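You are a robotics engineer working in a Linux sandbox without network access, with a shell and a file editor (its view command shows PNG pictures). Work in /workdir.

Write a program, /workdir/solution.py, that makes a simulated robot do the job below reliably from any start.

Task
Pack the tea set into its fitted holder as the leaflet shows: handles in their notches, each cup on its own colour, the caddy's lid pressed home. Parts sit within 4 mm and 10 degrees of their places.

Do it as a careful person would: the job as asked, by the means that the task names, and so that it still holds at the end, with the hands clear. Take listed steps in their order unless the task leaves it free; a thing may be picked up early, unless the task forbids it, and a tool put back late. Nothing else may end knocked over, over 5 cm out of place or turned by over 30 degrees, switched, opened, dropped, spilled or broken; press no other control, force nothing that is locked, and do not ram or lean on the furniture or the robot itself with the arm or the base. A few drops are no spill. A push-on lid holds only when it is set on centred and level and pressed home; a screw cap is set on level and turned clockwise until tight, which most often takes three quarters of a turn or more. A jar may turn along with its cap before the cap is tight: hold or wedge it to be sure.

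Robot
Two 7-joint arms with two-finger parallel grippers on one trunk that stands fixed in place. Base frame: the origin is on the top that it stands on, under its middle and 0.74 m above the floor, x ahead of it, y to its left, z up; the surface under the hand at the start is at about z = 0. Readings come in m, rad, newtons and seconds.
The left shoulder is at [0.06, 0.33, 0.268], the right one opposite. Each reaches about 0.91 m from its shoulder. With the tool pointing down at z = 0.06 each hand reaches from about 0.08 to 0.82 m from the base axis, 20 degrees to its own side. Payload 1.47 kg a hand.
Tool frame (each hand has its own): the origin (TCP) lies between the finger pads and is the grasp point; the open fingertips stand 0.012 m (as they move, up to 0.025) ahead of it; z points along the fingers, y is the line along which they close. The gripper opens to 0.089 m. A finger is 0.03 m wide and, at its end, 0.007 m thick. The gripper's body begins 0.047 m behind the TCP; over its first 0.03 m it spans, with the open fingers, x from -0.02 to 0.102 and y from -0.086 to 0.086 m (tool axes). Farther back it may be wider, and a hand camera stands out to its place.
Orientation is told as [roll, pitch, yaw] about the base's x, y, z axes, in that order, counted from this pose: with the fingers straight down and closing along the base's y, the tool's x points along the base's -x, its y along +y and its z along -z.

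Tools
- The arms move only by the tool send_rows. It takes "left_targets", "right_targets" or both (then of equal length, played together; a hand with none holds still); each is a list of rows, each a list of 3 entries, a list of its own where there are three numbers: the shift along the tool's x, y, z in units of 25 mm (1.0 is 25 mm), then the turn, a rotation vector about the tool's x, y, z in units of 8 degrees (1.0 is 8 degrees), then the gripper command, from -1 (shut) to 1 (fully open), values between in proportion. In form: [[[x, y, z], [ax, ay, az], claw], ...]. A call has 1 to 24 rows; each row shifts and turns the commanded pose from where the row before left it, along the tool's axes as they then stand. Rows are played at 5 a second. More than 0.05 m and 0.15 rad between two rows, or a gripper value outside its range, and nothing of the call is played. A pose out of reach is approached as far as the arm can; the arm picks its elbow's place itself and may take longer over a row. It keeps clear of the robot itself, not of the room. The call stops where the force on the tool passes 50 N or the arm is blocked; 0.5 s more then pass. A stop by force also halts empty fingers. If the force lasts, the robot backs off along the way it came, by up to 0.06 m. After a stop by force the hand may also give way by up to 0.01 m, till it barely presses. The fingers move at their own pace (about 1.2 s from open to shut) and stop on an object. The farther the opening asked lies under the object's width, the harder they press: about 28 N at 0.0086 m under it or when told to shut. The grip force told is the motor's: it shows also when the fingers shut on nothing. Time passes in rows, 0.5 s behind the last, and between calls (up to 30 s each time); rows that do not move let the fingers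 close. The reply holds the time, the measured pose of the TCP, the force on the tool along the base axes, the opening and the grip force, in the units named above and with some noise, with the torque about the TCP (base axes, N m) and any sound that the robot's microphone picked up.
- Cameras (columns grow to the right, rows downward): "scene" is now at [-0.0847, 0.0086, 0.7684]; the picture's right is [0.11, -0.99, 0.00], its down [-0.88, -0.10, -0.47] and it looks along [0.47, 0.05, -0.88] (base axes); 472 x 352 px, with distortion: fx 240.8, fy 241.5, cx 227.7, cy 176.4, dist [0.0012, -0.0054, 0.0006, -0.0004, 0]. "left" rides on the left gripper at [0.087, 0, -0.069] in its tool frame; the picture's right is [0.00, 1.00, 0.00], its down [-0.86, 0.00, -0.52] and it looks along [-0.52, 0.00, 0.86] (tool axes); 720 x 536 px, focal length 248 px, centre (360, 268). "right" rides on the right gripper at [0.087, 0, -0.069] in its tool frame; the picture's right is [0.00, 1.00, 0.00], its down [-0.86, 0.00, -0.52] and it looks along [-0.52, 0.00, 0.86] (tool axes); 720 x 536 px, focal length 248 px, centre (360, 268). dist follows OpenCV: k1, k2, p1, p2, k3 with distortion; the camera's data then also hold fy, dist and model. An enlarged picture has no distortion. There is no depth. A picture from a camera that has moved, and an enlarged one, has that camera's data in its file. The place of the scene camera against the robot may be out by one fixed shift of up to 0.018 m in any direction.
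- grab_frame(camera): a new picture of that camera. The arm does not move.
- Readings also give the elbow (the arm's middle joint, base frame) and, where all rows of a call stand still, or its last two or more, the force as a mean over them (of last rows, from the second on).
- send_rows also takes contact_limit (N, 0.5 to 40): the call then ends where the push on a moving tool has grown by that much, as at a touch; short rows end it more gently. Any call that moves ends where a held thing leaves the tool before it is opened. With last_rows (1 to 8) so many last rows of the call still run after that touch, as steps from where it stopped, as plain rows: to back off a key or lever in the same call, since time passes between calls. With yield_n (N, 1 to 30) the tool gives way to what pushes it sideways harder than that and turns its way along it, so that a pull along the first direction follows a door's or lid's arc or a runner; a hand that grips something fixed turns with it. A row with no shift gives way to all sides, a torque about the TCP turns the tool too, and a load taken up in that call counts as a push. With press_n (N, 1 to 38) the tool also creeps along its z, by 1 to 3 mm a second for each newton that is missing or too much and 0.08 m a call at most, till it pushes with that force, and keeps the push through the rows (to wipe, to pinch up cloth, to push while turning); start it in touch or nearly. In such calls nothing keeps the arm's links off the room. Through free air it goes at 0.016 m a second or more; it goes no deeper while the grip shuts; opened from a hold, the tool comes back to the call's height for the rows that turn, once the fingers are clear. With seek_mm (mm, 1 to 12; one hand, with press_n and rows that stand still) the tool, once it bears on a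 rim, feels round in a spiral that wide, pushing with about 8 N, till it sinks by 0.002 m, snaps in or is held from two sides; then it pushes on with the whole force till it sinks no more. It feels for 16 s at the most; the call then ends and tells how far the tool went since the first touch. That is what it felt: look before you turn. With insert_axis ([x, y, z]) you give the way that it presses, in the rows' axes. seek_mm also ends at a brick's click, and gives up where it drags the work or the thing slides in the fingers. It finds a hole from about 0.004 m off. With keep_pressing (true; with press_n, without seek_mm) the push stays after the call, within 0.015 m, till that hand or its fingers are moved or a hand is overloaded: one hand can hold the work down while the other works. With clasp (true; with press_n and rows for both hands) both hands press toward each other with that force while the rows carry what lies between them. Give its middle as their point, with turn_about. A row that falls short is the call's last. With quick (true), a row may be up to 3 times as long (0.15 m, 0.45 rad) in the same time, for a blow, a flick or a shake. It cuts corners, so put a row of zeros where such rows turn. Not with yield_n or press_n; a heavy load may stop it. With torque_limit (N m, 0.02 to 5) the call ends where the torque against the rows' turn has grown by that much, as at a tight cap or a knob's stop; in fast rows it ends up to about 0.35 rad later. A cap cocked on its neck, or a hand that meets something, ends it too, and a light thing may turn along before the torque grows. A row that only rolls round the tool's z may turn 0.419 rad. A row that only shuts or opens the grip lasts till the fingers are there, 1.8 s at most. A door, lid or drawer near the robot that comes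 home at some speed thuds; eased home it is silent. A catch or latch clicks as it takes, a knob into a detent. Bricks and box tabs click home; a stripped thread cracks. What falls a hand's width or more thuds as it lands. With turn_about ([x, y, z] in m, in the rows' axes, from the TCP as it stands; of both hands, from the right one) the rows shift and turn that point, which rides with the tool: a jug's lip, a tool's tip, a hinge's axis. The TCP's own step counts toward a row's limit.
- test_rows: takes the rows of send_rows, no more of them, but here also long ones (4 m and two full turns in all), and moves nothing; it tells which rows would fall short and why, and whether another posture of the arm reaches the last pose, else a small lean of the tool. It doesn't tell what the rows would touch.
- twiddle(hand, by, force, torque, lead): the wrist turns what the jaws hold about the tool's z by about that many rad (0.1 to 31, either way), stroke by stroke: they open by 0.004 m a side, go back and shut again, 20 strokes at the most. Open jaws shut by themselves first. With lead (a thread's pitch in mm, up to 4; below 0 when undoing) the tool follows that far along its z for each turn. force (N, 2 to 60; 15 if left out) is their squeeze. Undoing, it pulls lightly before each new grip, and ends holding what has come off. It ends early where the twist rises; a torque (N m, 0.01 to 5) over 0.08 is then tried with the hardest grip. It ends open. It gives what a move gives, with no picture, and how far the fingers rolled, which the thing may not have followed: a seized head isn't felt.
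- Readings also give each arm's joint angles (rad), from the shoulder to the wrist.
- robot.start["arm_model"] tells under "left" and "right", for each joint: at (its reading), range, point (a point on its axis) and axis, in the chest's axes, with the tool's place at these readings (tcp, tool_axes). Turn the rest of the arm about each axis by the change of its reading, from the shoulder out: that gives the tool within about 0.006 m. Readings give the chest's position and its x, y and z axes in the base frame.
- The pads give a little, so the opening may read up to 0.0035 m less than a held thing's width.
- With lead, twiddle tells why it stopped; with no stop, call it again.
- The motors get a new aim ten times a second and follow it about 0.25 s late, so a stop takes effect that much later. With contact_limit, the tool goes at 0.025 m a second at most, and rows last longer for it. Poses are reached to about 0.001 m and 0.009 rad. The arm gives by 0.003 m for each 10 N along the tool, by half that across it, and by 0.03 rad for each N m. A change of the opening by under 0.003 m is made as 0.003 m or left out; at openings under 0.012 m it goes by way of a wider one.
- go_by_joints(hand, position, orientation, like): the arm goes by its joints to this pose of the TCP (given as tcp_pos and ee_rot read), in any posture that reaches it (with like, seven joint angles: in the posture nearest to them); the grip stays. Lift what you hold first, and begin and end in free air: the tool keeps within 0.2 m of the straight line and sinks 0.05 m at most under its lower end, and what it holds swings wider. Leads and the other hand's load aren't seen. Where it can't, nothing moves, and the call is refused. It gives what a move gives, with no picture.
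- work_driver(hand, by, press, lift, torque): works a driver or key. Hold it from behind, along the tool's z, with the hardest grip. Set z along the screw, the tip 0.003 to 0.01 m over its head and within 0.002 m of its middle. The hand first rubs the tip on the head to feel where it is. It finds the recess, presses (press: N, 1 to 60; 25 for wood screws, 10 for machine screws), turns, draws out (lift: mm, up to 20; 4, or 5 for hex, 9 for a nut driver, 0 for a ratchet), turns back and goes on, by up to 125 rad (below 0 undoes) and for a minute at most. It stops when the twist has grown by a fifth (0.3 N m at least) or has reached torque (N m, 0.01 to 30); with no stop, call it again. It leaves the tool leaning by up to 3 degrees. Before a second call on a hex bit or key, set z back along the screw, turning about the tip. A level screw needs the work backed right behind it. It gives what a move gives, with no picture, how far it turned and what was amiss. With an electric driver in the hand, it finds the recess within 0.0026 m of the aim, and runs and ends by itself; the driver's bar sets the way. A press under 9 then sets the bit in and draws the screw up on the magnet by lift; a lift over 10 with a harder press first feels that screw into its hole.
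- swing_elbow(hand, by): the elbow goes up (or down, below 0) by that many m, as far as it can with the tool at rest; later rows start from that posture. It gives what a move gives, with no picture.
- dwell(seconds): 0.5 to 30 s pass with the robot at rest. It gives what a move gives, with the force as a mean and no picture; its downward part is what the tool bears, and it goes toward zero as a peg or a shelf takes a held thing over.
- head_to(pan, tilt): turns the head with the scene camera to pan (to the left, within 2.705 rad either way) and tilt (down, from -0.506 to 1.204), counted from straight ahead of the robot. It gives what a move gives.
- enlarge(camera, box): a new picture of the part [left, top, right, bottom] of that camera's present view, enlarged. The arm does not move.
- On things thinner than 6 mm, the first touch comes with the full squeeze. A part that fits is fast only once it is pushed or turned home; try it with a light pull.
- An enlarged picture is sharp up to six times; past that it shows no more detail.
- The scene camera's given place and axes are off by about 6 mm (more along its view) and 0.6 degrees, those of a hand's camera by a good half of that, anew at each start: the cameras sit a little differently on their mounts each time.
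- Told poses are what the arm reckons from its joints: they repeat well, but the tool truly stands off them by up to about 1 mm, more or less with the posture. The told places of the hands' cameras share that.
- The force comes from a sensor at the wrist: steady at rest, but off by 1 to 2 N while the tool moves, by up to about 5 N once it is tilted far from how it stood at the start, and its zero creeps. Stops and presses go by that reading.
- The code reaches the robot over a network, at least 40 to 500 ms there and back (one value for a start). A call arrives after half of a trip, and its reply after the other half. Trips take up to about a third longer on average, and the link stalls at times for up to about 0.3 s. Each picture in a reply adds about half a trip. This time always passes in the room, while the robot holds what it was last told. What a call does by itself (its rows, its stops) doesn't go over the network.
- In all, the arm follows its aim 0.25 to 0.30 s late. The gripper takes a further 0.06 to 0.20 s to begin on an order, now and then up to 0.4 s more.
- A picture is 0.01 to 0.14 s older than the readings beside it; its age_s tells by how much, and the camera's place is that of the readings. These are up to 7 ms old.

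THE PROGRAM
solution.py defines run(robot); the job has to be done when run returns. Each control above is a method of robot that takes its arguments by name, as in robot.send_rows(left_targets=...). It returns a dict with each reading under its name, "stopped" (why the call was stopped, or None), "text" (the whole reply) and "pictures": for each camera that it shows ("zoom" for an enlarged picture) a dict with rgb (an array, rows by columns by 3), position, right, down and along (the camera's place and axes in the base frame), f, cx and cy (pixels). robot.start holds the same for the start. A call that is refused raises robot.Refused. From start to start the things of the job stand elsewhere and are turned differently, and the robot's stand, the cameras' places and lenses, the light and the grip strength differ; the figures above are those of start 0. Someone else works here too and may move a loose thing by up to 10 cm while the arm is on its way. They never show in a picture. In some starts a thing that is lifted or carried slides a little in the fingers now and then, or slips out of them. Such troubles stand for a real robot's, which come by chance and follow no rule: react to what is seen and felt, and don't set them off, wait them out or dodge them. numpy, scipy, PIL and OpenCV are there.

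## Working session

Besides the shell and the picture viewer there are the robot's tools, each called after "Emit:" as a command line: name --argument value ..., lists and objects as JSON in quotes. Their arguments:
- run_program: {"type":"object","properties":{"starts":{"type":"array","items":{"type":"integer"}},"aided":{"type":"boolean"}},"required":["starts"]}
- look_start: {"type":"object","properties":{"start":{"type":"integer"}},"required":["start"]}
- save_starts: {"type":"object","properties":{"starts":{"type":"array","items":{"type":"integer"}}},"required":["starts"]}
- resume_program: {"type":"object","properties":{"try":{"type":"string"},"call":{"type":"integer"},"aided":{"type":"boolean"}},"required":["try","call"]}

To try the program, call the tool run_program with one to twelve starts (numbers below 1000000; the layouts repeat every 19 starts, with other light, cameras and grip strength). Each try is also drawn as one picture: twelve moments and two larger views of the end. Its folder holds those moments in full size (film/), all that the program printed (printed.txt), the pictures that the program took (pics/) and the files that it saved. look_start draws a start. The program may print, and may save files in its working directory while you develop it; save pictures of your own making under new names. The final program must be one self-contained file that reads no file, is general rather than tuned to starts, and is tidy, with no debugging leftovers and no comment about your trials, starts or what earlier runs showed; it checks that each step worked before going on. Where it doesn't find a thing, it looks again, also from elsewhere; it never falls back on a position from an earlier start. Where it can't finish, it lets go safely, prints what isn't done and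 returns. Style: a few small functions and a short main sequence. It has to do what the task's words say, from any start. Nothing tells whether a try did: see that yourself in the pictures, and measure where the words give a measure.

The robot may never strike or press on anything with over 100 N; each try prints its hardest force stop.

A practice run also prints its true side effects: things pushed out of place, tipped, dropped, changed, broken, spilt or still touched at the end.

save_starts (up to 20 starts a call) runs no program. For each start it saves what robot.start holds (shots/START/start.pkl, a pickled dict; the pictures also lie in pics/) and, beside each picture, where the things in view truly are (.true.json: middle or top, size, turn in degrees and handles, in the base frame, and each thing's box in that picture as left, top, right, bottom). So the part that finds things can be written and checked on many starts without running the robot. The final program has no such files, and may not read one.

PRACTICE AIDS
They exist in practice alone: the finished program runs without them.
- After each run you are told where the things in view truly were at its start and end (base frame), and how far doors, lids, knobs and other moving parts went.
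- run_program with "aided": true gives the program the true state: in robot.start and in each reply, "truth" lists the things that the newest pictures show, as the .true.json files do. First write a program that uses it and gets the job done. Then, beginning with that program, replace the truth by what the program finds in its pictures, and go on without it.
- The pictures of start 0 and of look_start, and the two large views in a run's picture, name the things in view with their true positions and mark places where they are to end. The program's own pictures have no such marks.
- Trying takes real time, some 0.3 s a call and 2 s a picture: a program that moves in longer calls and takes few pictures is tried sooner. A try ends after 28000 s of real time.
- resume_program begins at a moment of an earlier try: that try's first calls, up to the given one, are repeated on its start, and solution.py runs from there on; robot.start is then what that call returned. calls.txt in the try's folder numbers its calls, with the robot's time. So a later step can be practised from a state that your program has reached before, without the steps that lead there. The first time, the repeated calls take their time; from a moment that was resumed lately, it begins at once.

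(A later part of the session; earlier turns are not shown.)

View /workdir/runs/002_start1/pics/000_right.png

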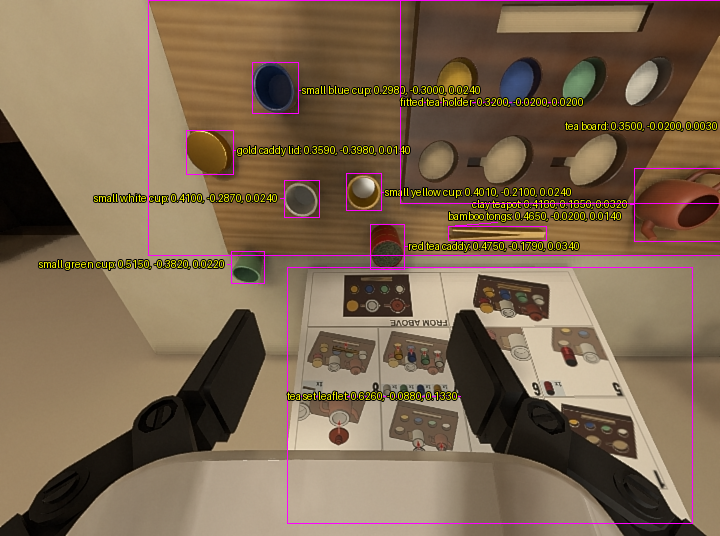

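```bash
cd /workdir; python3 -c "
import json
T={}
for s in range(19):
    d={}
    for c in ['scene','left','right']:
        for t in json.load(open(f'shots/{s}/pics/000_{c}.true.json'))['things']:
            d[t['name']]=t
    T[s]=d
names=sorted({n for s in T for n in T[s]})
for n in names:
    print(n)
    for s in T:
        t=T[s].get(n)
        if t: print('  ',s,t['centre'],t['size'],t['yaw'],t['tilt'],t['foot_top_z'],{k:v for k,v in t.items() if k not in ('name','centre','size','yaw','tilt','foot_top_z','box')})
"
```

```text
bamboo tongs
   0 [0.493, -0.035, 0.014] [0.13, 0.016, 0.015] -80.0 0 [0.006, 0.021] {}
   1 [0.465, -0.02, 0.014] [0.13, 0.016, 0.015] -90.0 0 [0.006, 0.021] {}
   2 [0.458, 0.138, 0.014] [0.13, 0.016, 0.015] -79.0 0 [0.006, 0.021] {}
   3 [0.446, 0.144, 0.014] [0.13, 0.016, 0.015] 99.0 0 [0.006, 0.021] {}
   4 [0.465, -0.12, 0.014] [0.13, 0.016, 0.015] -90.0 0 [0.006, 0.021] {}
   5 [0.463, -0.038, 0.014] [0.13, 0.016, 0.015] -82.0 0 [0.006, 0.021] {}
   6 [0.478, 0.001, 0.014] [0.13, 0.016, 0.015] -90.0 0 [0.006, 0.021] {}
   7 [0.315, -0.133, 0.014] [0.13, 0.016, 0.015] -8.0 0 [0.006, 0.021] {}
   8 [0.465, -0.02, 0.014] [0.13, 0.016, 0.015] -90.0 0 [0.006, 0.021] {}
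   9 [0.467, -0.006, 0.014] [0.13, 0.016, 0.015] 64.0 0 [0.006, 0.021] {}
   10 [0.495, 0.014, 0.014] [0.13, 0.016, 0.015] 83.0 0 [0.006, 0.021] {}
   11 [0.446, 0.131, 0.014] [0.13, 0.016, 0.015] -82.0 0 [0.006, 0.021] {}
   12 [0.452, -0.001, 0.014] [0.13, 0.016, 0.015] 106.0 0 [0.006, 0.021] {}
   13 [0.472, -0.05, 0.014] [0.13, 0.016, 0.015] -124.0 0 [0.006, 0.021] {}
   14 [0.465, -0.02, 0.014] [0.13, 0.016, 0.015] -90.0 0 [0.006, 0.021] {}
   15 [0.48, -0.022, 0.014] [0.13, 0.016, 0.015] 76.0 0 [0.006, 0.021] {}
   16 [0.465, 0.08, 0.014] [0.13, 0.016, 0.015] -90.0 0 [0.006, 0.021] {}
   17 [0.467, -0.026, 0.014] [0.13, 0.016, 0.015] 67.0 0 [0.006, 0.021] {}
   18 [0.465, -0.02, 0.014] [0.13, 0.016, 0.015] -90.0 0 [0.006, 0.021] {}
clay teapot
   0 [0.466, 0.24, 0.032] [0.104, 0.057, 0.052] -78.0 0 [0.006, 0.058] {}
   1 [0.418, 0.185, 0.032] [0.104, 0.057, 0.052] 146.0 0 [0.006, 0.058] {}
   2 [0.426, 0.288, 0.032] [0.104, 0.057, 0.052] 87.0 0 [0.006, 0.058] {}
   3 [0.425, 0.301, 0.032] [0.104, 0.057, 0.052] 110.0 0 [0.006, 0.058] {}
   4 [0.425, 0.101, 0.032] [0.104, 0.057, 0.052] 110.0 0 [0.006, 0.058] {}
   5 [0.425, 0.201, 0.032] [0.104, 0.057, 0.052] 110.0 0 [0.006, 0.058] {}
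   6 [0.425, 0.201, 0.032] [0.104, 0.057, 0.052] 110.0 0 [0.006, 0.058] {}
   7 [0.476, 0.299, 0.032] [0.104, 0.057, 0.052] 95.0 0 [0.006, 0.058] {}
   8 [0.396, 0.181, 0.032] [0.104, 0.057, 0.052] 180.0 0 [0.006, 0.058] {}
   9 [0.425, 0.301, 0.032] [0.104, 0.057, 0.052] 110.0 0 [0.006, 0.058] {}
   10 [0.425, 0.151, 0.032] [0.104, 0.057, 0.052] 110.0 0 [0.006, 0.058] {}
   11 [0.425, 0.301, 0.032] [0.104, 0.057, 0.052] 110.0 0 [0.006, 0.058] {}
   12 [0.425, 0.301, 0.032] [0.104, 0.057, 0.052] 110.0 0 [0.006, 0.058] {}
   13 [0.475, 0.162, 0.032] [0.104, 0.057, 0.052] -92.0 0 [0.006, 0.058] {}
   14 [0.425, 0.201, 0.032] [0.104, 0.057, 0.052] 110.0 0 [0.006, 0.058] {}
   15 [0.469, 0.162, 0.032] [0.104, 0.057, 0.052] 102.0 0 [0.006, 0.058] {}
   16 [0.41, 0.284, 0.032] [0.104, 0.057, 0.052] 166.0 0 [0.006, 0.058] {}
   17 [0.469, 0.191, 0.032] [0.104, 0.057, 0.052] 80.0 0 [0.006, 0.058] {}
   18 [0.394, 0.195, 0.032] [0.104, 0.057, 0.052] -104.0 0 [0.006, 0.058] {}
clay teapot lid
   0 [0.494, 0.377, 0.02] [0.046, 0.046, 0.028] -177.0 0 [0.006, 0.034] {}
   1 [0.286, 0.378, 0.02] [0.046, 0.046, 0.028] 95.0 0 [0.006, 0.034] {}
   2 [0.415, 0.412, 0.02] [0.046, 0.046, 0.028] 120.0 0 [0.006, 0.034] {}
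   3 [0.361, 0.489, 0.018] [0.046, 0.046, 0.028] -157.0 19 [-0.005, 0.041] {}
   4 [0.351, 0.257, 0.02] [0.046, 0.046, 0.028] -166.0 0 [0.006, 0.034] {}
   5 [0.516, 0.231, 0.017] [0.046, 0.046, 0.028] 76.0 17 [-0.004, 0.039] {}
   6 [0.181, 0.197, 0.017] [0.046, 0.046, 0.028] -168.0 14 [-0.003, 0.037] {}
   7 [0.201, 0.27, 0.02] [0.046, 0.046, 0.028] -12.0 0 [0.006, 0.034] {}
   8 [0.487, 0.342, 0.02] [0.046, 0.046, 0.028] 91.0 0 [0.006, 0.034] {}
   9 [0.487, 0.475, 0.02] [0.046, 0.046, 0.028] -56.0 0 [0.006, 0.034] {}
   10 [0.239, 0.171, 0.02] [0.046, 0.046, 0.028] 24.0 0 [0.006, 0.034] {}
   11 [0.372, 0.471, 0.02] [0.046, 0.046, 0.028] -48.0 0 [0.006, 0.034] {}
   12 [0.309, 0.487, 0.018] [0.046, 0.046, 0.028] -146.0 23 [-0.007, 0.043] {}
   13 [0.25, 0.391, 0.017] [0.046, 0.046, 0.028] 71.0 17 [-0.004, 0.039] {}
   14 [0.428, 0.378, 0.02] [0.046, 0.046, 0.028] 29.0 0 [0.006, 0.034] {}
   15 [0.512, 0.345, 0.018] [0.046, 0.046, 0.028] 104.0 24 [-0.006, 0.043] {}
   16 [0.34, 0.405, 0.02] [0.046, 0.046, 0.028] -90.0 0 [0.006, 0.034] {}
   17 [0.333, 0.389, 0.02] [0.046, 0.046, 0.028] 46.0 0 [0.006, 0.034] {}
   18 [0.206, 0.19, 0.02] [0.046, 0.046, 0.028] 15.0 0 [0.006, 0.034] {}
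deep infuser
   0 [0.422, 0.442, 0.021] [0.049, 0.047, 0.035] -43.0 14 [-0.004, 0.046] {}
   1 [0.435, 0.316, 0.024] [0.049, 0.047, 0.035] 61.0 0 [0.006, 0.041] {}
   2 [0.416, 0.494, 0.021] [0.049, 0.047, 0.035] 104.0 13 [-0.003, 0.045] {}
   3 [0.38, 0.408, 0.024] [0.049, 0.047, 0.035] -170.0 0 [0.006, 0.041] {}
   4 [0.454, 0.204, 0.024] [0.049, 0.047, 0.035] -96.0 0 [0.006, 0.041] {}
   5 [0.408, 0.361, 0.024] [0.049, 0.047, 0.035] 162.0 0 [0.006, 0.041] {}
   6 [0.405, 0.389, 0.021] [0.049, 0.047, 0.035] 120.0 17 [-0.005, 0.048] {}
   7 [0.358, 0.467, 0.024] [0.049, 0.047, 0.035] 134.0 0 [0.006, 0.041] {}
   8 [0.325, 0.372, 0.024] [0.049, 0.047, 0.035] -166.0 0 [0.006, 0.041] {}
   9 [0.335, 0.349, 0.024] [0.049, 0.047, 0.035] -66.0 0 [0.006, 0.041] {}
   10 [0.261, 0.339, 0.022] [0.049, 0.047, 0.035] 51.0 17 [-0.005, 0.048] {}
   11 [0.486, 0.462, 0.024] [0.049, 0.047, 0.035] 139.0 0 [0.006, 0.041] {}
   12 [0.39, 0.439, 0.024] [0.049, 0.047, 0.035] -68.0 0 [0.006, 0.041] {}
   13 [0.372, 0.325, 0.024] [0.049, 0.047, 0.035] 78.0 0 [0.006, 0.041] {}
   14 [0.35, 0.301, 0.024] [0.049, 0.047, 0.035] -180.0 0 [0.006, 0.041] {}
   15 [0.375, 0.212, 0.024] [0.049, 0.047, 0.035] 70.0 0 [0.006, 0.041] {}
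   16 [0.413, 0.487, 0.022] [0.049, 0.047, 0.035] 150.0 20 [-0.006, 0.05] {}
   17 [0.486, 0.366, 0.024] [0.049, 0.047, 0.035] 39.0 0 [0.006, 0.041] {}
   18 [0.403, 0.394, 0.021] [0.049, 0.047, 0.035] -66.0 13 [-0.004, 0.045] {}
fitted tea holder
   0 [0.32, 0.03, 0.02] [0.28, 0.19, 0.028] -90.0 0 [0.006, 0.034] {}
   1 [0.32, -0.02, 0.02] [0.28, 0.19, 0.028] -90.0 0 [0.006, 0.034] {}
   2 [0.32, 0.08, 0.02] [0.28, 0.19, 0.028] -90.0 0 [0.006, 0.034] {}
   3 [0.32, 0.08, 0.02] [0.28, 0.19, 0.028] -90.0 0 [0.006, 0.034] {}
   4 [0.32, -0.12, 0.02] [0.28, 0.19, 0.028] -90.0 0 [0.006, 0.034] {}
   5 [0.32, -0.02, 0.02] [0.28, 0.19, 0.028] -90.0 0 [0.006, 0.034] {}
   6 [0.32, -0.02, 0.02] [0.28, 0.19, 0.028] -90.0 0 [0.006, 0.034] {}
   7 [0.32, 0.08, 0.02] [0.28, 0.19, 0.028] -90.0 0 [0.006, 0.034] {}
   8 [0.32, -0.02, 0.02] [0.28, 0.19, 0.028] -90.0 0 [0.006, 0.034] {}
   9 [0.32, 0.08, 0.02] [0.28, 0.19, 0.028] -90.0 0 [0.006, 0.034] {}
   10 [0.32, -0.07, 0.02] [0.28, 0.19, 0.028] -90.0 0 [0.006, 0.034] {}
   11 [0.32, 0.08, 0.02] [0.28, 0.19, 0.028] -90.0 0 [0.006, 0.034] {}
   12 [0.32, 0.08, 0.02] [0.28, 0.19, 0.028] -90.0 0 [0.006, 0.034] {}
   13 [0.32, -0.02, 0.02] [0.28, 0.19, 0.028] -90.0 0 [0.006, 0.034] {}
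   14 [0.32, -0.02, 0.02] [0.28, 0.19, 0.028] -90.0 0 [0.006, 0.034] {}
   15 [0.32, -0.02, 0.02] [0.28, 0.19, 0.028] -90.0 0 [0.006, 0.034] {}
   16 [0.32, 0.08, 0.02] [0.28, 0.19, 0.028] -90.0 0 [0.006, 0.034] {}
   17 [0.32, 0.03, 0.02] [0.28, 0.19, 0.028] -90.0 0 [0.006, 0.034] {}
   18 [0.32, -0.02, 0.02] [0.28, 0.19, 0.028] -90.0 0 [0.006, 0.034] {}
gold caddy lid
   0 [0.182, -0.081, 0.011] [0.049, 0.049, 0.015] -14.0 10 [-0.001, 0.024] {}
   1 [0.359, -0.398, 0.014] [0.049, 0.049, 0.015] 155.0 0 [0.006, 0.021] {}
   2 [0.414, -0.199, 0.014] [0.049, 0.049, 0.015] 41.0 0 [0.006, 0.021] {}
   3 [0.444, -0.286, 0.014] [0.049, 0.049, 0.015] -28.0 0 [0.006, 0.021] {}
   4 [0.328, -0.5, 0.014] [0.049, 0.049, 0.015] -75.0 0 [0.006, 0.021] {}
   5 [0.508, -0.375, 0.013] [0.049, 0.049, 0.015] -151.0 14 [-0.002, 0.028] {}
   6 [0.517, -0.325, 0.012] [0.049, 0.049, 0.015] -24.0 10 [-0.001, 0.025] {}
   7 [0.425, -0.256, 0.014] [0.049, 0.049, 0.015] -172.0 0 [0.006, 0.021] {}
   8 [0.367, -0.338, 0.014] [0.049, 0.049, 0.015] 50.0 0 [0.006, 0.021] {}
   9 [0.339, -0.249, 0.014] [0.049, 0.049, 0.015] -179.0 0 [0.006, 0.021] {}
   10 [0.292, -0.274, 0.014] [0.049, 0.049, 0.015] -53.0 0 [0.006, 0.021] {}
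   11 [0.454, -0.277, 0.014] [0.049, 0.049, 0.015] 3.0 0 [0.006, 0.021] {}
   12 [0.493, -0.205, 0.014] [0.049, 0.049, 0.015] 83.0 0 [0.006, 0.021] {}
   13 [0.374, -0.288, 0.014] [0.049, 0.049, 0.015] -111.0 0 [0.006, 0.021] {}
   14 [0.255, -0.26, 0.014] [0.049, 0.049, 0.015] 87.0 0 [0.006, 0.021] {}
   15 [0.455, -0.377, 0.014] [0.049, 0.049, 0.015] -96.0 0 [0.006, 0.021] {}
   16 [0.469, -0.205, 0.014] [0.049, 0.049, 0.015] 4.0 0 [0.006, 0.021] {}
   17 [0.503, -0.327, 0.014] [0.049, 0.049, 0.015] -85.0 0 [0.006, 0.021] {}
   18 [0.479, -0.361, 0.014] [0.049, 0.049, 0.015] -177.0 0 [0.006, 0.021] {}
red tea caddy
   0 [0.445, -0.18, 0.034] [0.042, 0.042, 0.056] -90.0 0 [0.006, 0.062] {}
   1 [0.475, -0.179, 0.034] [0.042, 0.042, 0.056] -169.0 0 [0.006, 0.062] {}
   2 [0.477, -0.099, 0.034] [0.042, 0.042, 0.056] -124.0 0 [0.006, 0.062] {}
   3 [0.466, -0.136, 0.034] [0.042, 0.042, 0.056] 135.0 0 [0.006, 0.062] {}
   4 [0.469, -0.245, 0.034] [0.042, 0.042, 0.056] 175.0 0 [0.006, 0.062] {}
   5 [0.445, -0.23, 0.034] [0.042, 0.042, 0.056] -90.0 0 [0.006, 0.062] {}
   6 [0.459, -0.239, 0.034] [0.042, 0.042, 0.056] -77.0 0 [0.006, 0.062] {}
   7 [0.484, 0.175, 0.034] [0.042, 0.042, 0.056] 98.0 0 [0.006, 0.062] {}
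   8 [0.475, -0.144, 0.034] [0.042, 0.042, 0.056] 3.0 0 [0.006, 0.062] {}
   9 [0.446, -0.108, 0.034] [0.042, 0.042, 0.056] 23.0 0 [0.006, 0.062] {}
   10 [0.445, -0.28, 0.034] [0.042, 0.042, 0.056] -90.0 0 [0.006, 0.062] {}
   11 [0.466, -0.108, 0.034] [0.042, 0.042, 0.056] -172.0 0 [0.006, 0.062] {}
   12 [0.479, -0.119, 0.034] [0.042, 0.042, 0.056] -54.0 0 [0.006, 0.062] {}
   13 [0.472, -0.197, 0.034] [0.042, 0.042, 0.056] 102.0 0 [0.006, 0.062] {}
   14 [0.434, -0.201, 0.034] [0.042, 0.042, 0.056] 154.0 0 [0.006, 0.062] {}
   15 [0.471, -0.191, 0.034] [0.042, 0.042, 0.056] -131.0 0 [0.006, 0.062] {}
   16 [0.325, -0.131, 0.034] [0.042, 0.042, 0.056] 113.0 0 [0.006, 0.062] {}
   17 [0.447, -0.15, 0.034] [0.042, 0.042, 0.056] -168.0 0 [0.006, 0.062] {}
   18 [0.453, -0.205, 0.034] [0.042, 0.042, 0.056] -30.0 0 [0.006, 0.062] {}
shallow sieve
   0 [0.225, 0.421, 0.015] [0.056, 0.053, 0.017] -51.0 0 [0.006, 0.023] {}
   1 [0.204, 0.333, 0.015] [0.056, 0.053, 0.017] -61.0 0 [0.006, 0.023] {}
   2 [0.218, 0.434, 0.015] [0.056, 0.053, 0.017] -157.0 0 [0.006, 0.023] {}
   3 [0.177, 0.39, 0.009] [0.056, 0.053, 0.017] 126.0 0 [0.0, 0.017] {}
   4 [0.269, 0.237, 0.015] [0.056, 0.053, 0.017] 4.0 0 [0.006, 0.023] {}
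   5 [0.175, 0.235, 0.009] [0.056, 0.053, 0.017] 34.0 0 [0.0, 0.017] {}
   6 [0.183, 0.293, 0.012] [0.056, 0.053, 0.017] 151.0 13 [-0.004, 0.029] {}
   7 [0.186, 0.468, 0.013] [0.056, 0.053, 0.017] -33.0 15 [-0.005, 0.03] {}
   8 [0.18, 0.298, 0.012] [0.056, 0.053, 0.017] 32.0 11 [-0.004, 0.027] {}
   9 [0.185, 0.401, 0.012] [0.056, 0.053, 0.017] 63.0 14 [-0.005, 0.029] {}
   10 [0.174, 0.297, 0.009] [0.056, 0.053, 0.017] 129.0 0 [0.0, 0.017] {}
   11 [0.188, 0.355, 0.013] [0.056, 0.053, 0.017] -178.0 16 [-0.003, 0.029] {}
   12 [0.166, 0.451, 0.009] [0.056, 0.053, 0.017] -158.0 0 [0.0, 0.017] {}
   13 [0.18, 0.241, 0.012] [0.056, 0.053, 0.017] 26.0 12 [-0.004, 0.027] {}
   14 [0.307, 0.367, 0.015] [0.056, 0.053, 0.017] -176.0 0 [0.006, 0.023] {}
   15 [0.203, 0.259, 0.015] [0.056, 0.053, 0.017] 36.0 0 [0.006, 0.023] {}
   16 [0.197, 0.434, 0.015] [0.056, 0.053, 0.017] -133.0 0 [0.006, 0.023] {}
   17 [0.165, 0.361, 0.009] [0.056, 0.053, 0.017] 30.0 0 [0.0, 0.017] {}
   18 [0.193, 0.335, 0.014] [0.056, 0.053, 0.017] 25.0 23 [-0.007, 0.036] {}
small blue cup
   0 [0.289, -0.247, 0.024] [0.041, 0.039, 0.036] 37.0 0 [0.006, 0.042] {}
   1 [0.298, -0.3, 0.024] [0.041, 0.039, 0.036] -15.0 0 [0.006, 0.042] {}
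   2 [0.187, -0.29, 0.022] [0.041, 0.039, 0.036] -18.0 24 [-0.005, 0.049] {}
   3 [0.077, -0.207, 0.018] [0.041, 0.039, 0.036] -1.0 0 [0.0, 0.036] {}
   5 [0.225, -0.297, 0.024] [0.041, 0.039, 0.036] -32.0 0 [0.006, 0.042] {}
   6 [0.218, -0.291, 0.024] [0.041, 0.039, 0.036] -137.0 0 [0.006, 0.042] {}
   7 [0.181, -0.207, 0.021] [0.041, 0.039, 0.036] -77.0 15 [-0.002, 0.044] {}
   8 [0.243, -0.382, 0.024] [0.041, 0.039, 0.036] -114.0 0 [0.006, 0.042] {}
   9 [0.213, -0.222, 0.024] [0.041, 0.039, 0.036] -65.0 0 [0.006, 0.042] {}
   10 [0.301, -0.427, 0.024] [0.041, 0.039, 0.036] 126.0 0 [0.006, 0.042] {}
   11 [0.249, -0.268, 0.024] [0.041, 0.039, 0.036] 37.0 0 [0.006, 0.042] {}
   12 [0.257, -0.196, 0.024] [0.041, 0.039, 0.036] 93.0 0 [0.006, 0.042] {}
   13 [0.182, -0.327, 0.021] [0.041, 0.039, 0.036] -104.0 16 [-0.003, 0.045] {}
   14 [0.288, -0.396, 0.024] [0.041, 0.039, 0.036] -62.0 0 [0.006, 0.042] {}
   15 [0.233, -0.37, 0.024] [0.041, 0.039, 0.036] 134.0 0 [0.006, 0.042] {}
   16 [0.296, -0.21, 0.024] [0.041, 0.039, 0.036] 38.0 0 [0.006, 0.042] {}
   17 [0.286, -0.264, 0.024] [0.041, 0.039, 0.036] 134.0 0 [0.006, 0.042] {}
   18 [0.28, -0.324, 0.024] [0.041, 0.039, 0.036] 77.0 0 [0.006, 0.042] {}
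small green cup
   0 [0.39, -0.255, 0.024] [0.041, 0.039, 0.036] 153.0 0 [0.006, 0.042] {}
   1 [0.515, -0.382, 0.022] [0.041, 0.039, 0.036] -141.0 19 [-0.004, 0.048] {}
   2 [0.373, -0.288, 0.024] [0.041, 0.039, 0.036] -97.0 0 [0.006, 0.042] {}
   3 [0.224, -0.101, 0.024] [0.041, 0.039, 0.036] -80.0 0 [0.006, 0.042] {}
   4 [0.338, -0.391, 0.024] [0.041, 0.039, 0.036] 177.0 0 [0.006, 0.042] {}
   5 [0.385, -0.413, 0.024] [0.041, 0.039, 0.036] -103.0 0 [0.006, 0.042] {}
   6 [0.378, -0.302, 0.024] [0.041, 0.039, 0.036] -167.0 0 [0.006, 0.042] {}
   7 [0.179, -0.102, 0.021] [0.041, 0.039, 0.036] 89.0 13 [-0.001, 0.043] {}
   8 [0.452, -0.279, 0.024] [0.041, 0.039, 0.036] 33.0 0 [0.006, 0.042] {}
   9 [0.513, -0.264, 0.022] [0.041, 0.039, 0.036] -29.0 23 [-0.005, 0.049] {}
   10 [0.402, -0.445, 0.024] [0.041, 0.039, 0.036] 171.0 0 [0.006, 0.042] {}
   11 [0.377, -0.23, 0.024] [0.041, 0.039, 0.036] -98.0 0 [0.006, 0.042] {}
   12 [0.206, -0.107, 0.024] [0.041, 0.039, 0.036] -76.0 0 [0.006, 0.042] {}
   13 [0.215, -0.258, 0.024] [0.041, 0.039, 0.036] 26.0 0 [0.006, 0.042] {}
   14 [0.329, -0.32, 0.024] [0.041, 0.039, 0.036] -28.0 0 [0.006, 0.042] {}
   15 [0.222, -0.25, 0.024] [0.041, 0.039, 0.036] -161.0 0 [0.006, 0.042] {}
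   16 [0.368, -0.266, 0.024] [0.041, 0.039, 0.036] 0.0 0 [0.006, 0.042] {}
   17 [0.431, -0.363, 0.024] [0.041, 0.039, 0.036] 43.0 0 [0.006, 0.042] {}
   18 [0.238, -0.258, 0.024] [0.041, 0.039, 0.036] 104.0 0 [0.006, 0.042] {}
small white cup
   0 [0.404, -0.357, 0.024] [0.041, 0.039, 0.036] -133.0 0 [0.006, 0.042] {}
   1 [0.41, -0.287, 0.024] [0.041, 0.039, 0.036] -168.0 0 [0.006, 0.042] {}
   2 [0.248, -0.156, 0.024] [0.041, 0.039, 0.036] 75.0 0 [0.006, 0.042] {}
   3 [0.347, -0.248, 0.024] [0.041, 0.039, 0.036] -11.0 0 [0.006, 0.042] {}
   4 [0.494, -0.439, 0.024] [0.041, 0.039, 0.036] -59.0 0 [0.006, 0.042] {}
   5 [0.363, -0.293, 0.024] [0.041, 0.039, 0.036] -14.0 0 [0.006, 0.042] {}
   6 [0.331, -0.407, 0.024] [0.041, 0.039, 0.036] 24.0 0 [0.006, 0.042] {}
   7 [0.348, -0.195, 0.024] [0.041, 0.039, 0.036] 104.0 0 [0.006, 0.042] {}
   8 [0.48, -0.404, 0.024] [0.041, 0.039, 0.036] 27.0 0 [0.006, 0.042] {}
   9 [0.185, -0.143, 0.022] [0.041, 0.039, 0.036] -58.0 19 [-0.004, 0.048] {}
   10 [0.354, -0.345, 0.024] [0.041, 0.039, 0.036] -177.0 0 [0.006, 0.042] {}
   11 [0.187, -0.116, 0.022] [0.041, 0.039, 0.036] -52.0 25 [-0.006, 0.05] {}
   12 [0.333, -0.319, 0.024] [0.041, 0.039, 0.036] -146.0 0 [0.006, 0.042] {}
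   13 [0.472, -0.385, 0.024] [0.041, 0.039, 0.036] 95.0 0 [0.006, 0.042] {}
   14 [0.427, -0.417, 0.024] [0.041, 0.039, 0.036] -53.0 0 [0.006, 0.042] {}
   15 [0.341, -0.345, 0.024] [0.041, 0.039, 0.036] 147.0 0 [0.006, 0.042] {}
   16 [0.185, -0.139, 0.022] [0.041, 0.039, 0.036] -143.0 19 [-0.005, 0.048] {}
   17 [0.486, -0.236, 0.024] [0.041, 0.039, 0.036] -34.0 0 [0.006, 0.042] {}
   18 [0.415, -0.402, 0.024] [0.041, 0.039, 0.036] 69.0 0 [0.006, 0.042] {}
small yellow cup
   0 [0.379, -0.179, 0.024] [0.041, 0.039, 0.036] -105.0 0 [0.006, 0.042] {}
   1 [0.401, -0.21, 0.024] [0.041, 0.039, 0.036] -36.0 0 [0.006, 0.042] {}
   2 [0.4, -0.125, 0.024] [0.041, 0.039, 0.036] 153.0 0 [0.006, 0.042] {}
   3 [0.385, -0.116, 0.024] [0.041, 0.039, 0.036] -15.0 0 [0.006, 0.042] {}
   4 [0.35, -0.33, 0.024] [0.041, 0.039, 0.036] -90.0 0 [0.006, 0.042] {}
   5 [0.369, -0.201, 0.024] [0.041, 0.039, 0.036] -70.0 0 [0.006, 0.042] {}
   6 [0.374, -0.197, 0.024] [0.041, 0.039, 0.036] -162.0 0 [0.006, 0.042] {}
   7 [0.491, -0.035, 0.024] [0.041, 0.039, 0.036] -73.0 0 [0.006, 0.042] {}
   8 [0.35, -0.23, 0.024] [0.041, 0.039, 0.036] -90.0 0 [0.006, 0.042] {}
   9 [0.35, -0.13, 0.024] [0.041, 0.039, 0.036] -90.0 0 [0.006, 0.042] {}
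   10 [0.461, -0.211, 0.024] [0.041, 0.039, 0.036] -141.0 0 [0.006, 0.042] {}
   11 [0.35, -0.13, 0.024] [0.041, 0.039, 0.036] -90.0 0 [0.006, 0.042] {}
   12 [0.362, -0.1, 0.024] [0.041, 0.039, 0.036] -75.0 0 [0.006, 0.042] {}
   13 [0.33, -0.204, 0.024] [0.041, 0.039, 0.036] -46.0 0 [0.006, 0.042] {}
   14 [0.327, -0.211, 0.024] [0.041, 0.039, 0.036] -108.0 0 [0.006, 0.042] {}
   15 [0.321, -0.217, 0.024] [0.041, 0.039, 0.036] 31.0 0 [0.006, 0.042] {}
   16 [0.456, -0.059, 0.024] [0.041, 0.039, 0.036] -162.0 0 [0.006, 0.042] {}
   17 [0.362, -0.156, 0.024] [0.041, 0.039, 0.036] -4.0 0 [0.006, 0.042] {}
   18 [0.311, -0.239, 0.024] [0.041, 0.039, 0.036] 19.0 0 [0.006, 0.042] {}
tea board
   0 [0.35, 0.03, 0.003] [0.8, 0.31, 0.006] -90.0 0 [0.0, 0.006] {}
   1 [0.35, -0.02, 0.003] [0.8, 0.31, 0.006] -90.0 0 [0.0, 0.006] {}
   2 [0.35, 0.08, 0.003] [0.8, 0.31, 0.006] -90.0 0 [0.0, 0.006] {}
   3 [0.35, 0.08, 0.003] [0.8, 0.31, 0.006] -90.0 0 [0.0, 0.006] {}
   4 [0.35, -0.12, 0.003] [0.8, 0.31, 0.006] -90.0 0 [0.0, 0.006] {}
   5 [0.35, -0.02, 0.003] [0.8, 0.31, 0.006] -90.0 0 [0.0, 0.006] {}
   6 [0.35, -0.02, 0.003] [0.8, 0.31, 0.006] -90.0 0 [0.0, 0.006] {}
   7 [0.35, 0.08, 0.003] [0.8, 0.31, 0.006] -90.0 0 [0.0, 0.006] {}
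   8 [0.35, -0.02, 0.003] [0.8, 0.31, 0.006] -90.0 0 [0.0, 0.006] {}
   9 [0.35, 0.08, 0.003] [0.8, 0.31, 0.006] -90.0 0 [0.0, 0.006] {}
   10 [0.35, -0.07, 0.003] [0.8, 0.31, 0.006] -90.0 0 [0.0, 0.006] {}
   11 [0.35, 0.08, 0.003] [0.8, 0.31, 0.006] -90.0 0 [0.0, 0.006] {}
   12 [0.35, 0.08, 0.003] [0.8, 0.31, 0.006] -90.0 0 [0.0, 0.006] {}
   13 [0.35, -0.02, 0.003] [0.8, 0.31, 0.006] -90.0 0 [0.0, 0.006] {}
   14 [0.35, -0.02, 0.003] [0.8, 0.31, 0.006] -90.0 0 [0.0, 0.006] {}
   15 [0.35, -0.02, 0.003] [0.8, 0.31, 0.006] -90.0 0 [0.0, 0.006] {}
   16 [0.35, 0.08, 0.003] [0.8, 0.31, 0.006] -90.0 0 [0.0, 0.006] {}
   17 [0.35, 0.03, 0.003] [0.8, 0.31, 0.006] -90.0 0 [0.0, 0.006] {}
   18 [0.35, -0.02, 0.003] [0.8, 0.31, 0.006] -90.0 0 [0.0, 0.006] {}
tea set leaflet
   0 [0.625, 0.03, 0.133] [0.42, 0.193, 0.265] -90.0 0 [0.0, 0.265] {}
   1 [0.626, -0.088, 0.133] [0.42, 0.193, 0.265] -90.0 0 [0.0, 0.265] {}
   2 [0.626, 0.138, 0.133] [0.42, 0.193, 0.265] -90.0 0 [0.0, 0.265] {}
   3 [0.621, 0.093, 0.133] [0.42, 0.193, 0.265] -89.0 0 [0.0, 0.265] {}
   4 [0.631, -0.137, 0.133] [0.42, 0.193, 0.265] -90.0 0 [0.0, 0.265] {}
   5 [0.623, -0.09, 0.133] [0.42, 0.193, 0.265] -90.0 0 [0.0, 0.265] {}
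   6 [0.625, -0.02, 0.133] [0.42, 0.193, 0.265] -90.0 0 [0.0, 0.265] {}
   7 [0.625, 0.08, 0.133] [0.42, 0.193, 0.265] -90.0 0 [0.0, 0.265] {}
   8 [0.625, -0.02, 0.133] [0.42, 0.193, 0.265] -90.0 0 [0.0, 0.265] {}
   9 [0.627, 0.077, 0.133] [0.42, 0.193, 0.265] -91.0 0 [0.0, 0.265] {}
   10 [0.624, -0.015, 0.133] [0.42, 0.193, 0.265] -90.0 0 [0.0, 0.265] {}
   11 [0.626, 0.066, 0.133] [0.42, 0.193, 0.265] -90.0 0 [0.0, 0.265] {}
   12 [0.628, 0.075, 0.133] [0.42, 0.193, 0.265] -91.0 0 [0.0, 0.265] {}
   13 [0.625, -0.02, 0.133] [0.42, 0.193, 0.265] -90.0 0 [0.0, 0.265] {}
   14 [0.633, 0.062, 0.133] [0.42, 0.193, 0.265] -90.0 0 [0.0, 0.265] {}
   15 [0.62, 0.015, 0.133] [0.42, 0.193, 0.265] -90.0 0 [0.0, 0.265] {}
   16 [0.625, 0.08, 0.133] [0.42, 0.193, 0.265] -90.0 0 [0.0, 0.265] {}
   17 [0.622, 0.02, 0.133] [0.42, 0.193, 0.265] -90.0 0 [0.0, 0.265] {}
   18 [0.625, -0.02, 0.133] [0.42, 0.193, 0.265] -90.0 0 [0.0, 0.265] {}
white pitcher
   0 [0.239, 0.248, 0.035] [0.078, 0.052, 0.058] -170.0 0 [0.006, 0.064] {}
   1 [0.26, 0.207, 0.035] [0.078, 0.052, 0.058] -139.0 0 [0.006, 0.064] {}
   2 [0.232, 0.296, 0.035] [0.078, 0.052, 0.058] -17.0 0 [0.006, 0.064] {}
   3 [0.182, 0.284, 0.033] [0.078, 0.052, 0.058] 130.0 15 [-0.007, 0.072] {}
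   4 [0.248, 0.107, 0.035] [0.078, 0.052, 0.058] -80.0 0 [0.006, 0.064] {}
   5 [0.181, 0.38, 0.033] [0.078, 0.052, 0.058] 101.0 15 [-0.006, 0.072] {}
   6 [0.313, 0.282, 0.035] [0.078, 0.052, 0.058] -145.0 0 [0.006, 0.064] {}
   7 [0.463, 0.463, 0.035] [0.078, 0.052, 0.058] -87.0 0 [0.006, 0.064] {}
   8 [0.308, 0.286, 0.035] [0.078, 0.052, 0.058] -107.0 0 [0.006, 0.064] {}
   9 [0.25, 0.282, 0.035] [0.078, 0.052, 0.058] -102.0 0 [0.006, 0.064] {}
   10 [0.438, 0.277, 0.035] [0.078, 0.052, 0.058] -32.0 0 [0.006, 0.064] {}
   11 [0.287, 0.305, 0.035] [0.078, 0.052, 0.058] -144.0 0 [0.006, 0.064] {}
   12 [0.26, 0.315, 0.035] [0.078, 0.052, 0.058] -101.0 0 [0.006, 0.064] {}
   13 [0.287, 0.22, 0.035] [0.078, 0.052, 0.058] 75.0 0 [0.006, 0.064] {}
   14 [0.233, 0.221, 0.035] [0.078, 0.052, 0.058] 119.0 0 [0.006, 0.064] {}
   15 [0.331, 0.333, 0.035] [0.078, 0.052, 0.058] -85.0 0 [0.006, 0.064] {}
   16 [0.288, 0.278, 0.035] [0.078, 0.052, 0.058] 7.0 0 [0.006, 0.064] {}
   17 [0.255, 0.238, 0.035] [0.078, 0.052, 0.058] 97.0 0 [0.006, 0.064] {}
   18 [0.293, 0.197, 0.035] [0.078, 0.052, 0.058] -168.0 0 [0.006, 0.064] {}
```

```bash
cd /workdir; mkdir -p view; python3 -c "
from PIL import Image
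ims=[Image.open(f'shots/{s}/pics/000_scene.png') for s in range(19)]
print([i.size for i in ims])
W=Image.new('RGB',(472*4,352*5))
for k,i in enumerate(ims): W.paste(i,((k%4)*472,(k//4)*352))
W.save('view/scenes.png')
"
```

```text
[(472, 352), (472, 352), (472, 352), (472, 352), (472, 352), (472, 352), (472, 352), (472, 352), (472, 352), (472, 352), (472, 352), (472, 352), (472, 352), (472, 352), (472, 352), (472, 352), (472, 352), (472, 352), (472, 352)]
```

View /workdir/view/scenes.png

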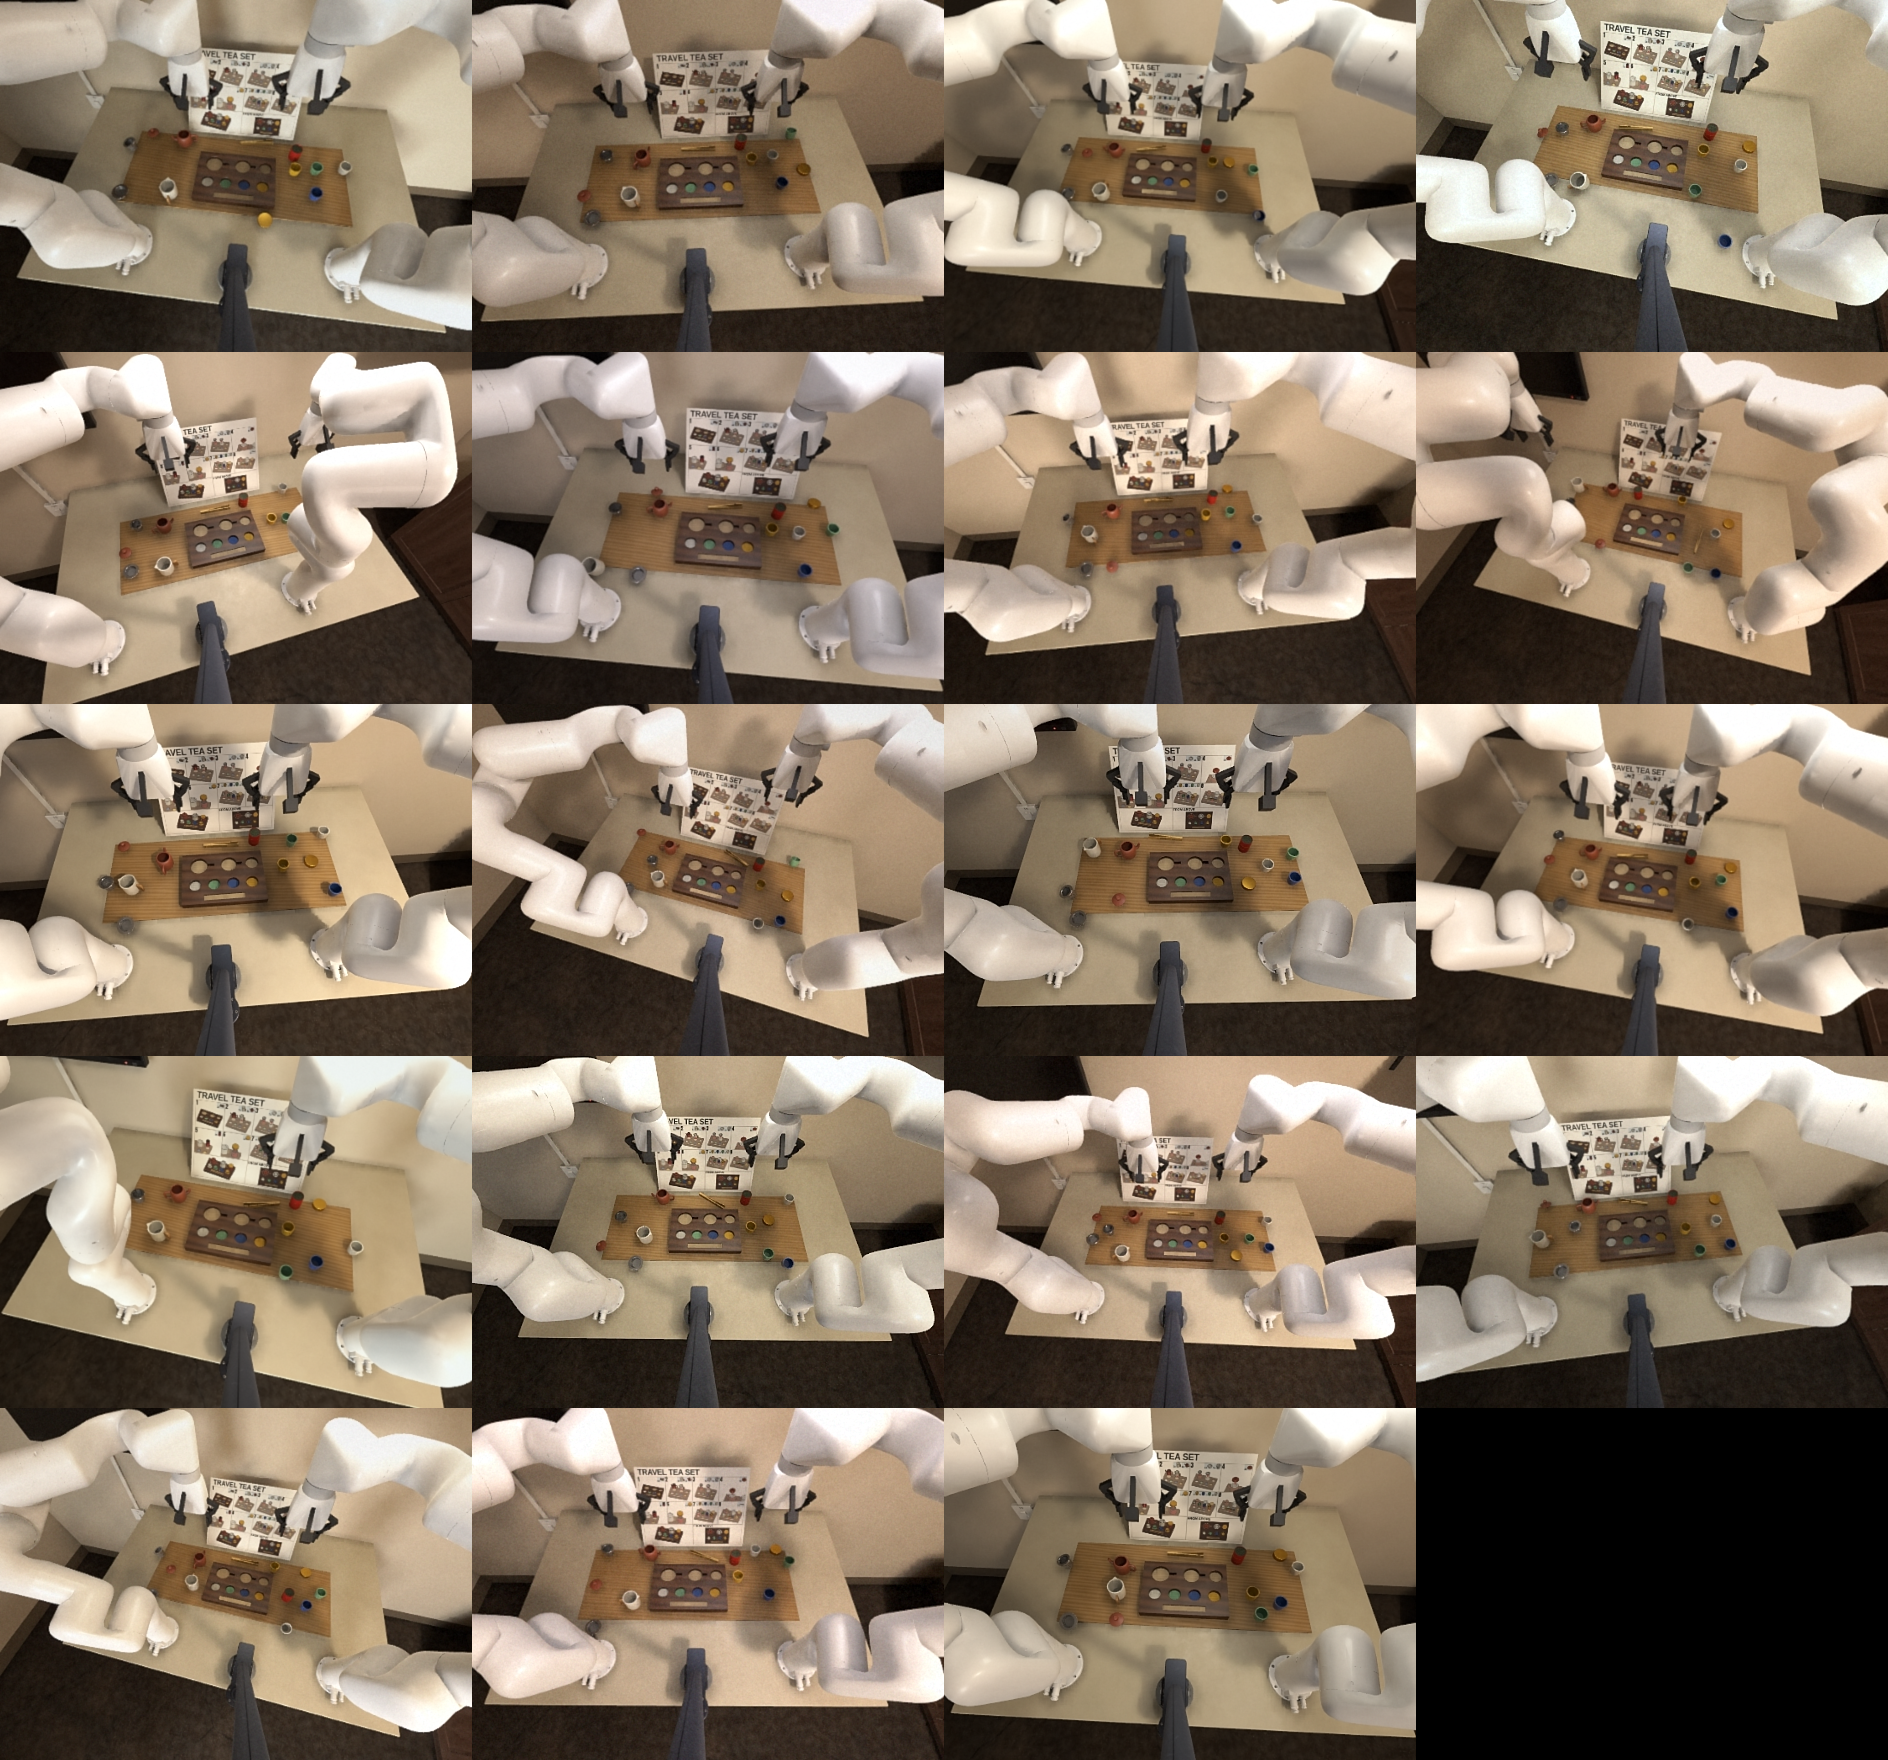

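```bash
cd /workdir; mkdir -p dev; cat > dev/base.py <<'EOF'
import numpy as np
from scipy.spatial.transform import Rotation as Rot
from PIL import Image
R0 = np.diag([-1.0, 1.0, -1.0])
def rpy(r, p, y):
    return Rot.from_euler('xyz', [r, p, y]).as_matrix() @ R0
class Arm:
    def __init__(s, robot, side):
        s.robot, s.side = robot, side
        s.last = robot.start
        s.p = np.array(robot.start[side + '_tcp_pos']); s.R = rpy(*robot.start[side + '_ee_rot']); s.g = 1.0
    def sync(s):
        s.p = np.array(s.last[s.side + '_tcp_pos']); s.R = rpy(*s.last[s.side + '_ee_rot'])
    def go(s, p=None, R=None, g=None, step=0.04, **kw):
        p = s.p if p is None else np.array(p, float); R = s.R if R is None else R
        if g is not None: s.g = g
        rv = Rot.from_matrix(s.R.T @ R).as_rotvec()
        n = max(1, int(np.ceil(max(np.linalg.norm(p - s.p) / step, np.linalg.norm(rv) / 0.14))))
        rows = []; Rk = s.R
        for k in range(n):
            rows.append([list(Rk.T @ (p - s.p) / n / 0.025), list(rv / n / np.radians(8)), s.g])
            Rk = Rk @ Rot.from_rotvec(rv / n).as_matrix()
        for i in range(0, n, 24):
            s.last = s.robot.send_rows(**{s.side + '_targets': rows[i:i + 24]}, **kw)
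        s.p, s.R = p, R
        print(s.side, 'go', np.round(p, 4), '->', s.last[s.side + '_tcp_pos'], s.last[s.side + '_ee_rot'], s.last['stopped'], s.last['time_s'], list(s.last['pictures']))
        return s.last
EOF
cat dev/base.py > solution.py; cat >> solution.py <<'EOF'
def run(robot):
    L, R = Arm(robot, 'left'), Arm(robot, 'right')
    r = L.go([0.35, 0.40, 0.30]); print(r['text'])
    R.go([0.35, -0.35, 0.30])
    r = robot.head_to(pan=0.04, tilt=0.85); print(r['text'], list(r['pictures']))
    r = robot.grab_frame(camera='scene'); print(r.keys(), r['text'])
    p = r['pictures']['scene']
    def px(P):
        d = np.array(P) - p['position']
        return p['cx'] + p['f'] * d @ p['right'] / (d @ p['along']), p['cy'] + p['f'] * d @ p['down'] / (d @ p['along'])
    u, v = px([0.625, 0.03, 0.133])
    z = robot.enlarge(camera='scene', box=[u - 65, v - 50, u + 65, v + 50]); print(z['text'], {k: (q if k != 'rgb' else q.shape) for k, q in z['pictures']['zoom'].items()})
    # hand camera on the leaflet
    L.go([0.42, 0.03, 0.36], rpy(0, -0.2, 0))
    r = robot.grab_frame(camera='left')
    for box in ([200,60,360,180],[360,60,520,180],[200,160,360,280],[360,160,520,280],[200,260,360,380],[360,260,520,380]):
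        z = robot.enlarge(camera='left', box=box); print(z['text'], {k: (q if k != 'rgb' else q.shape) for k, q in z['pictures']['zoom'].items()})
    L.go([0.38, 0.03, 0.15], rpy(0, 0.0, 0))
    r = robot.grab_frame(camera='left')
EOF
```

```text
(no output)
```

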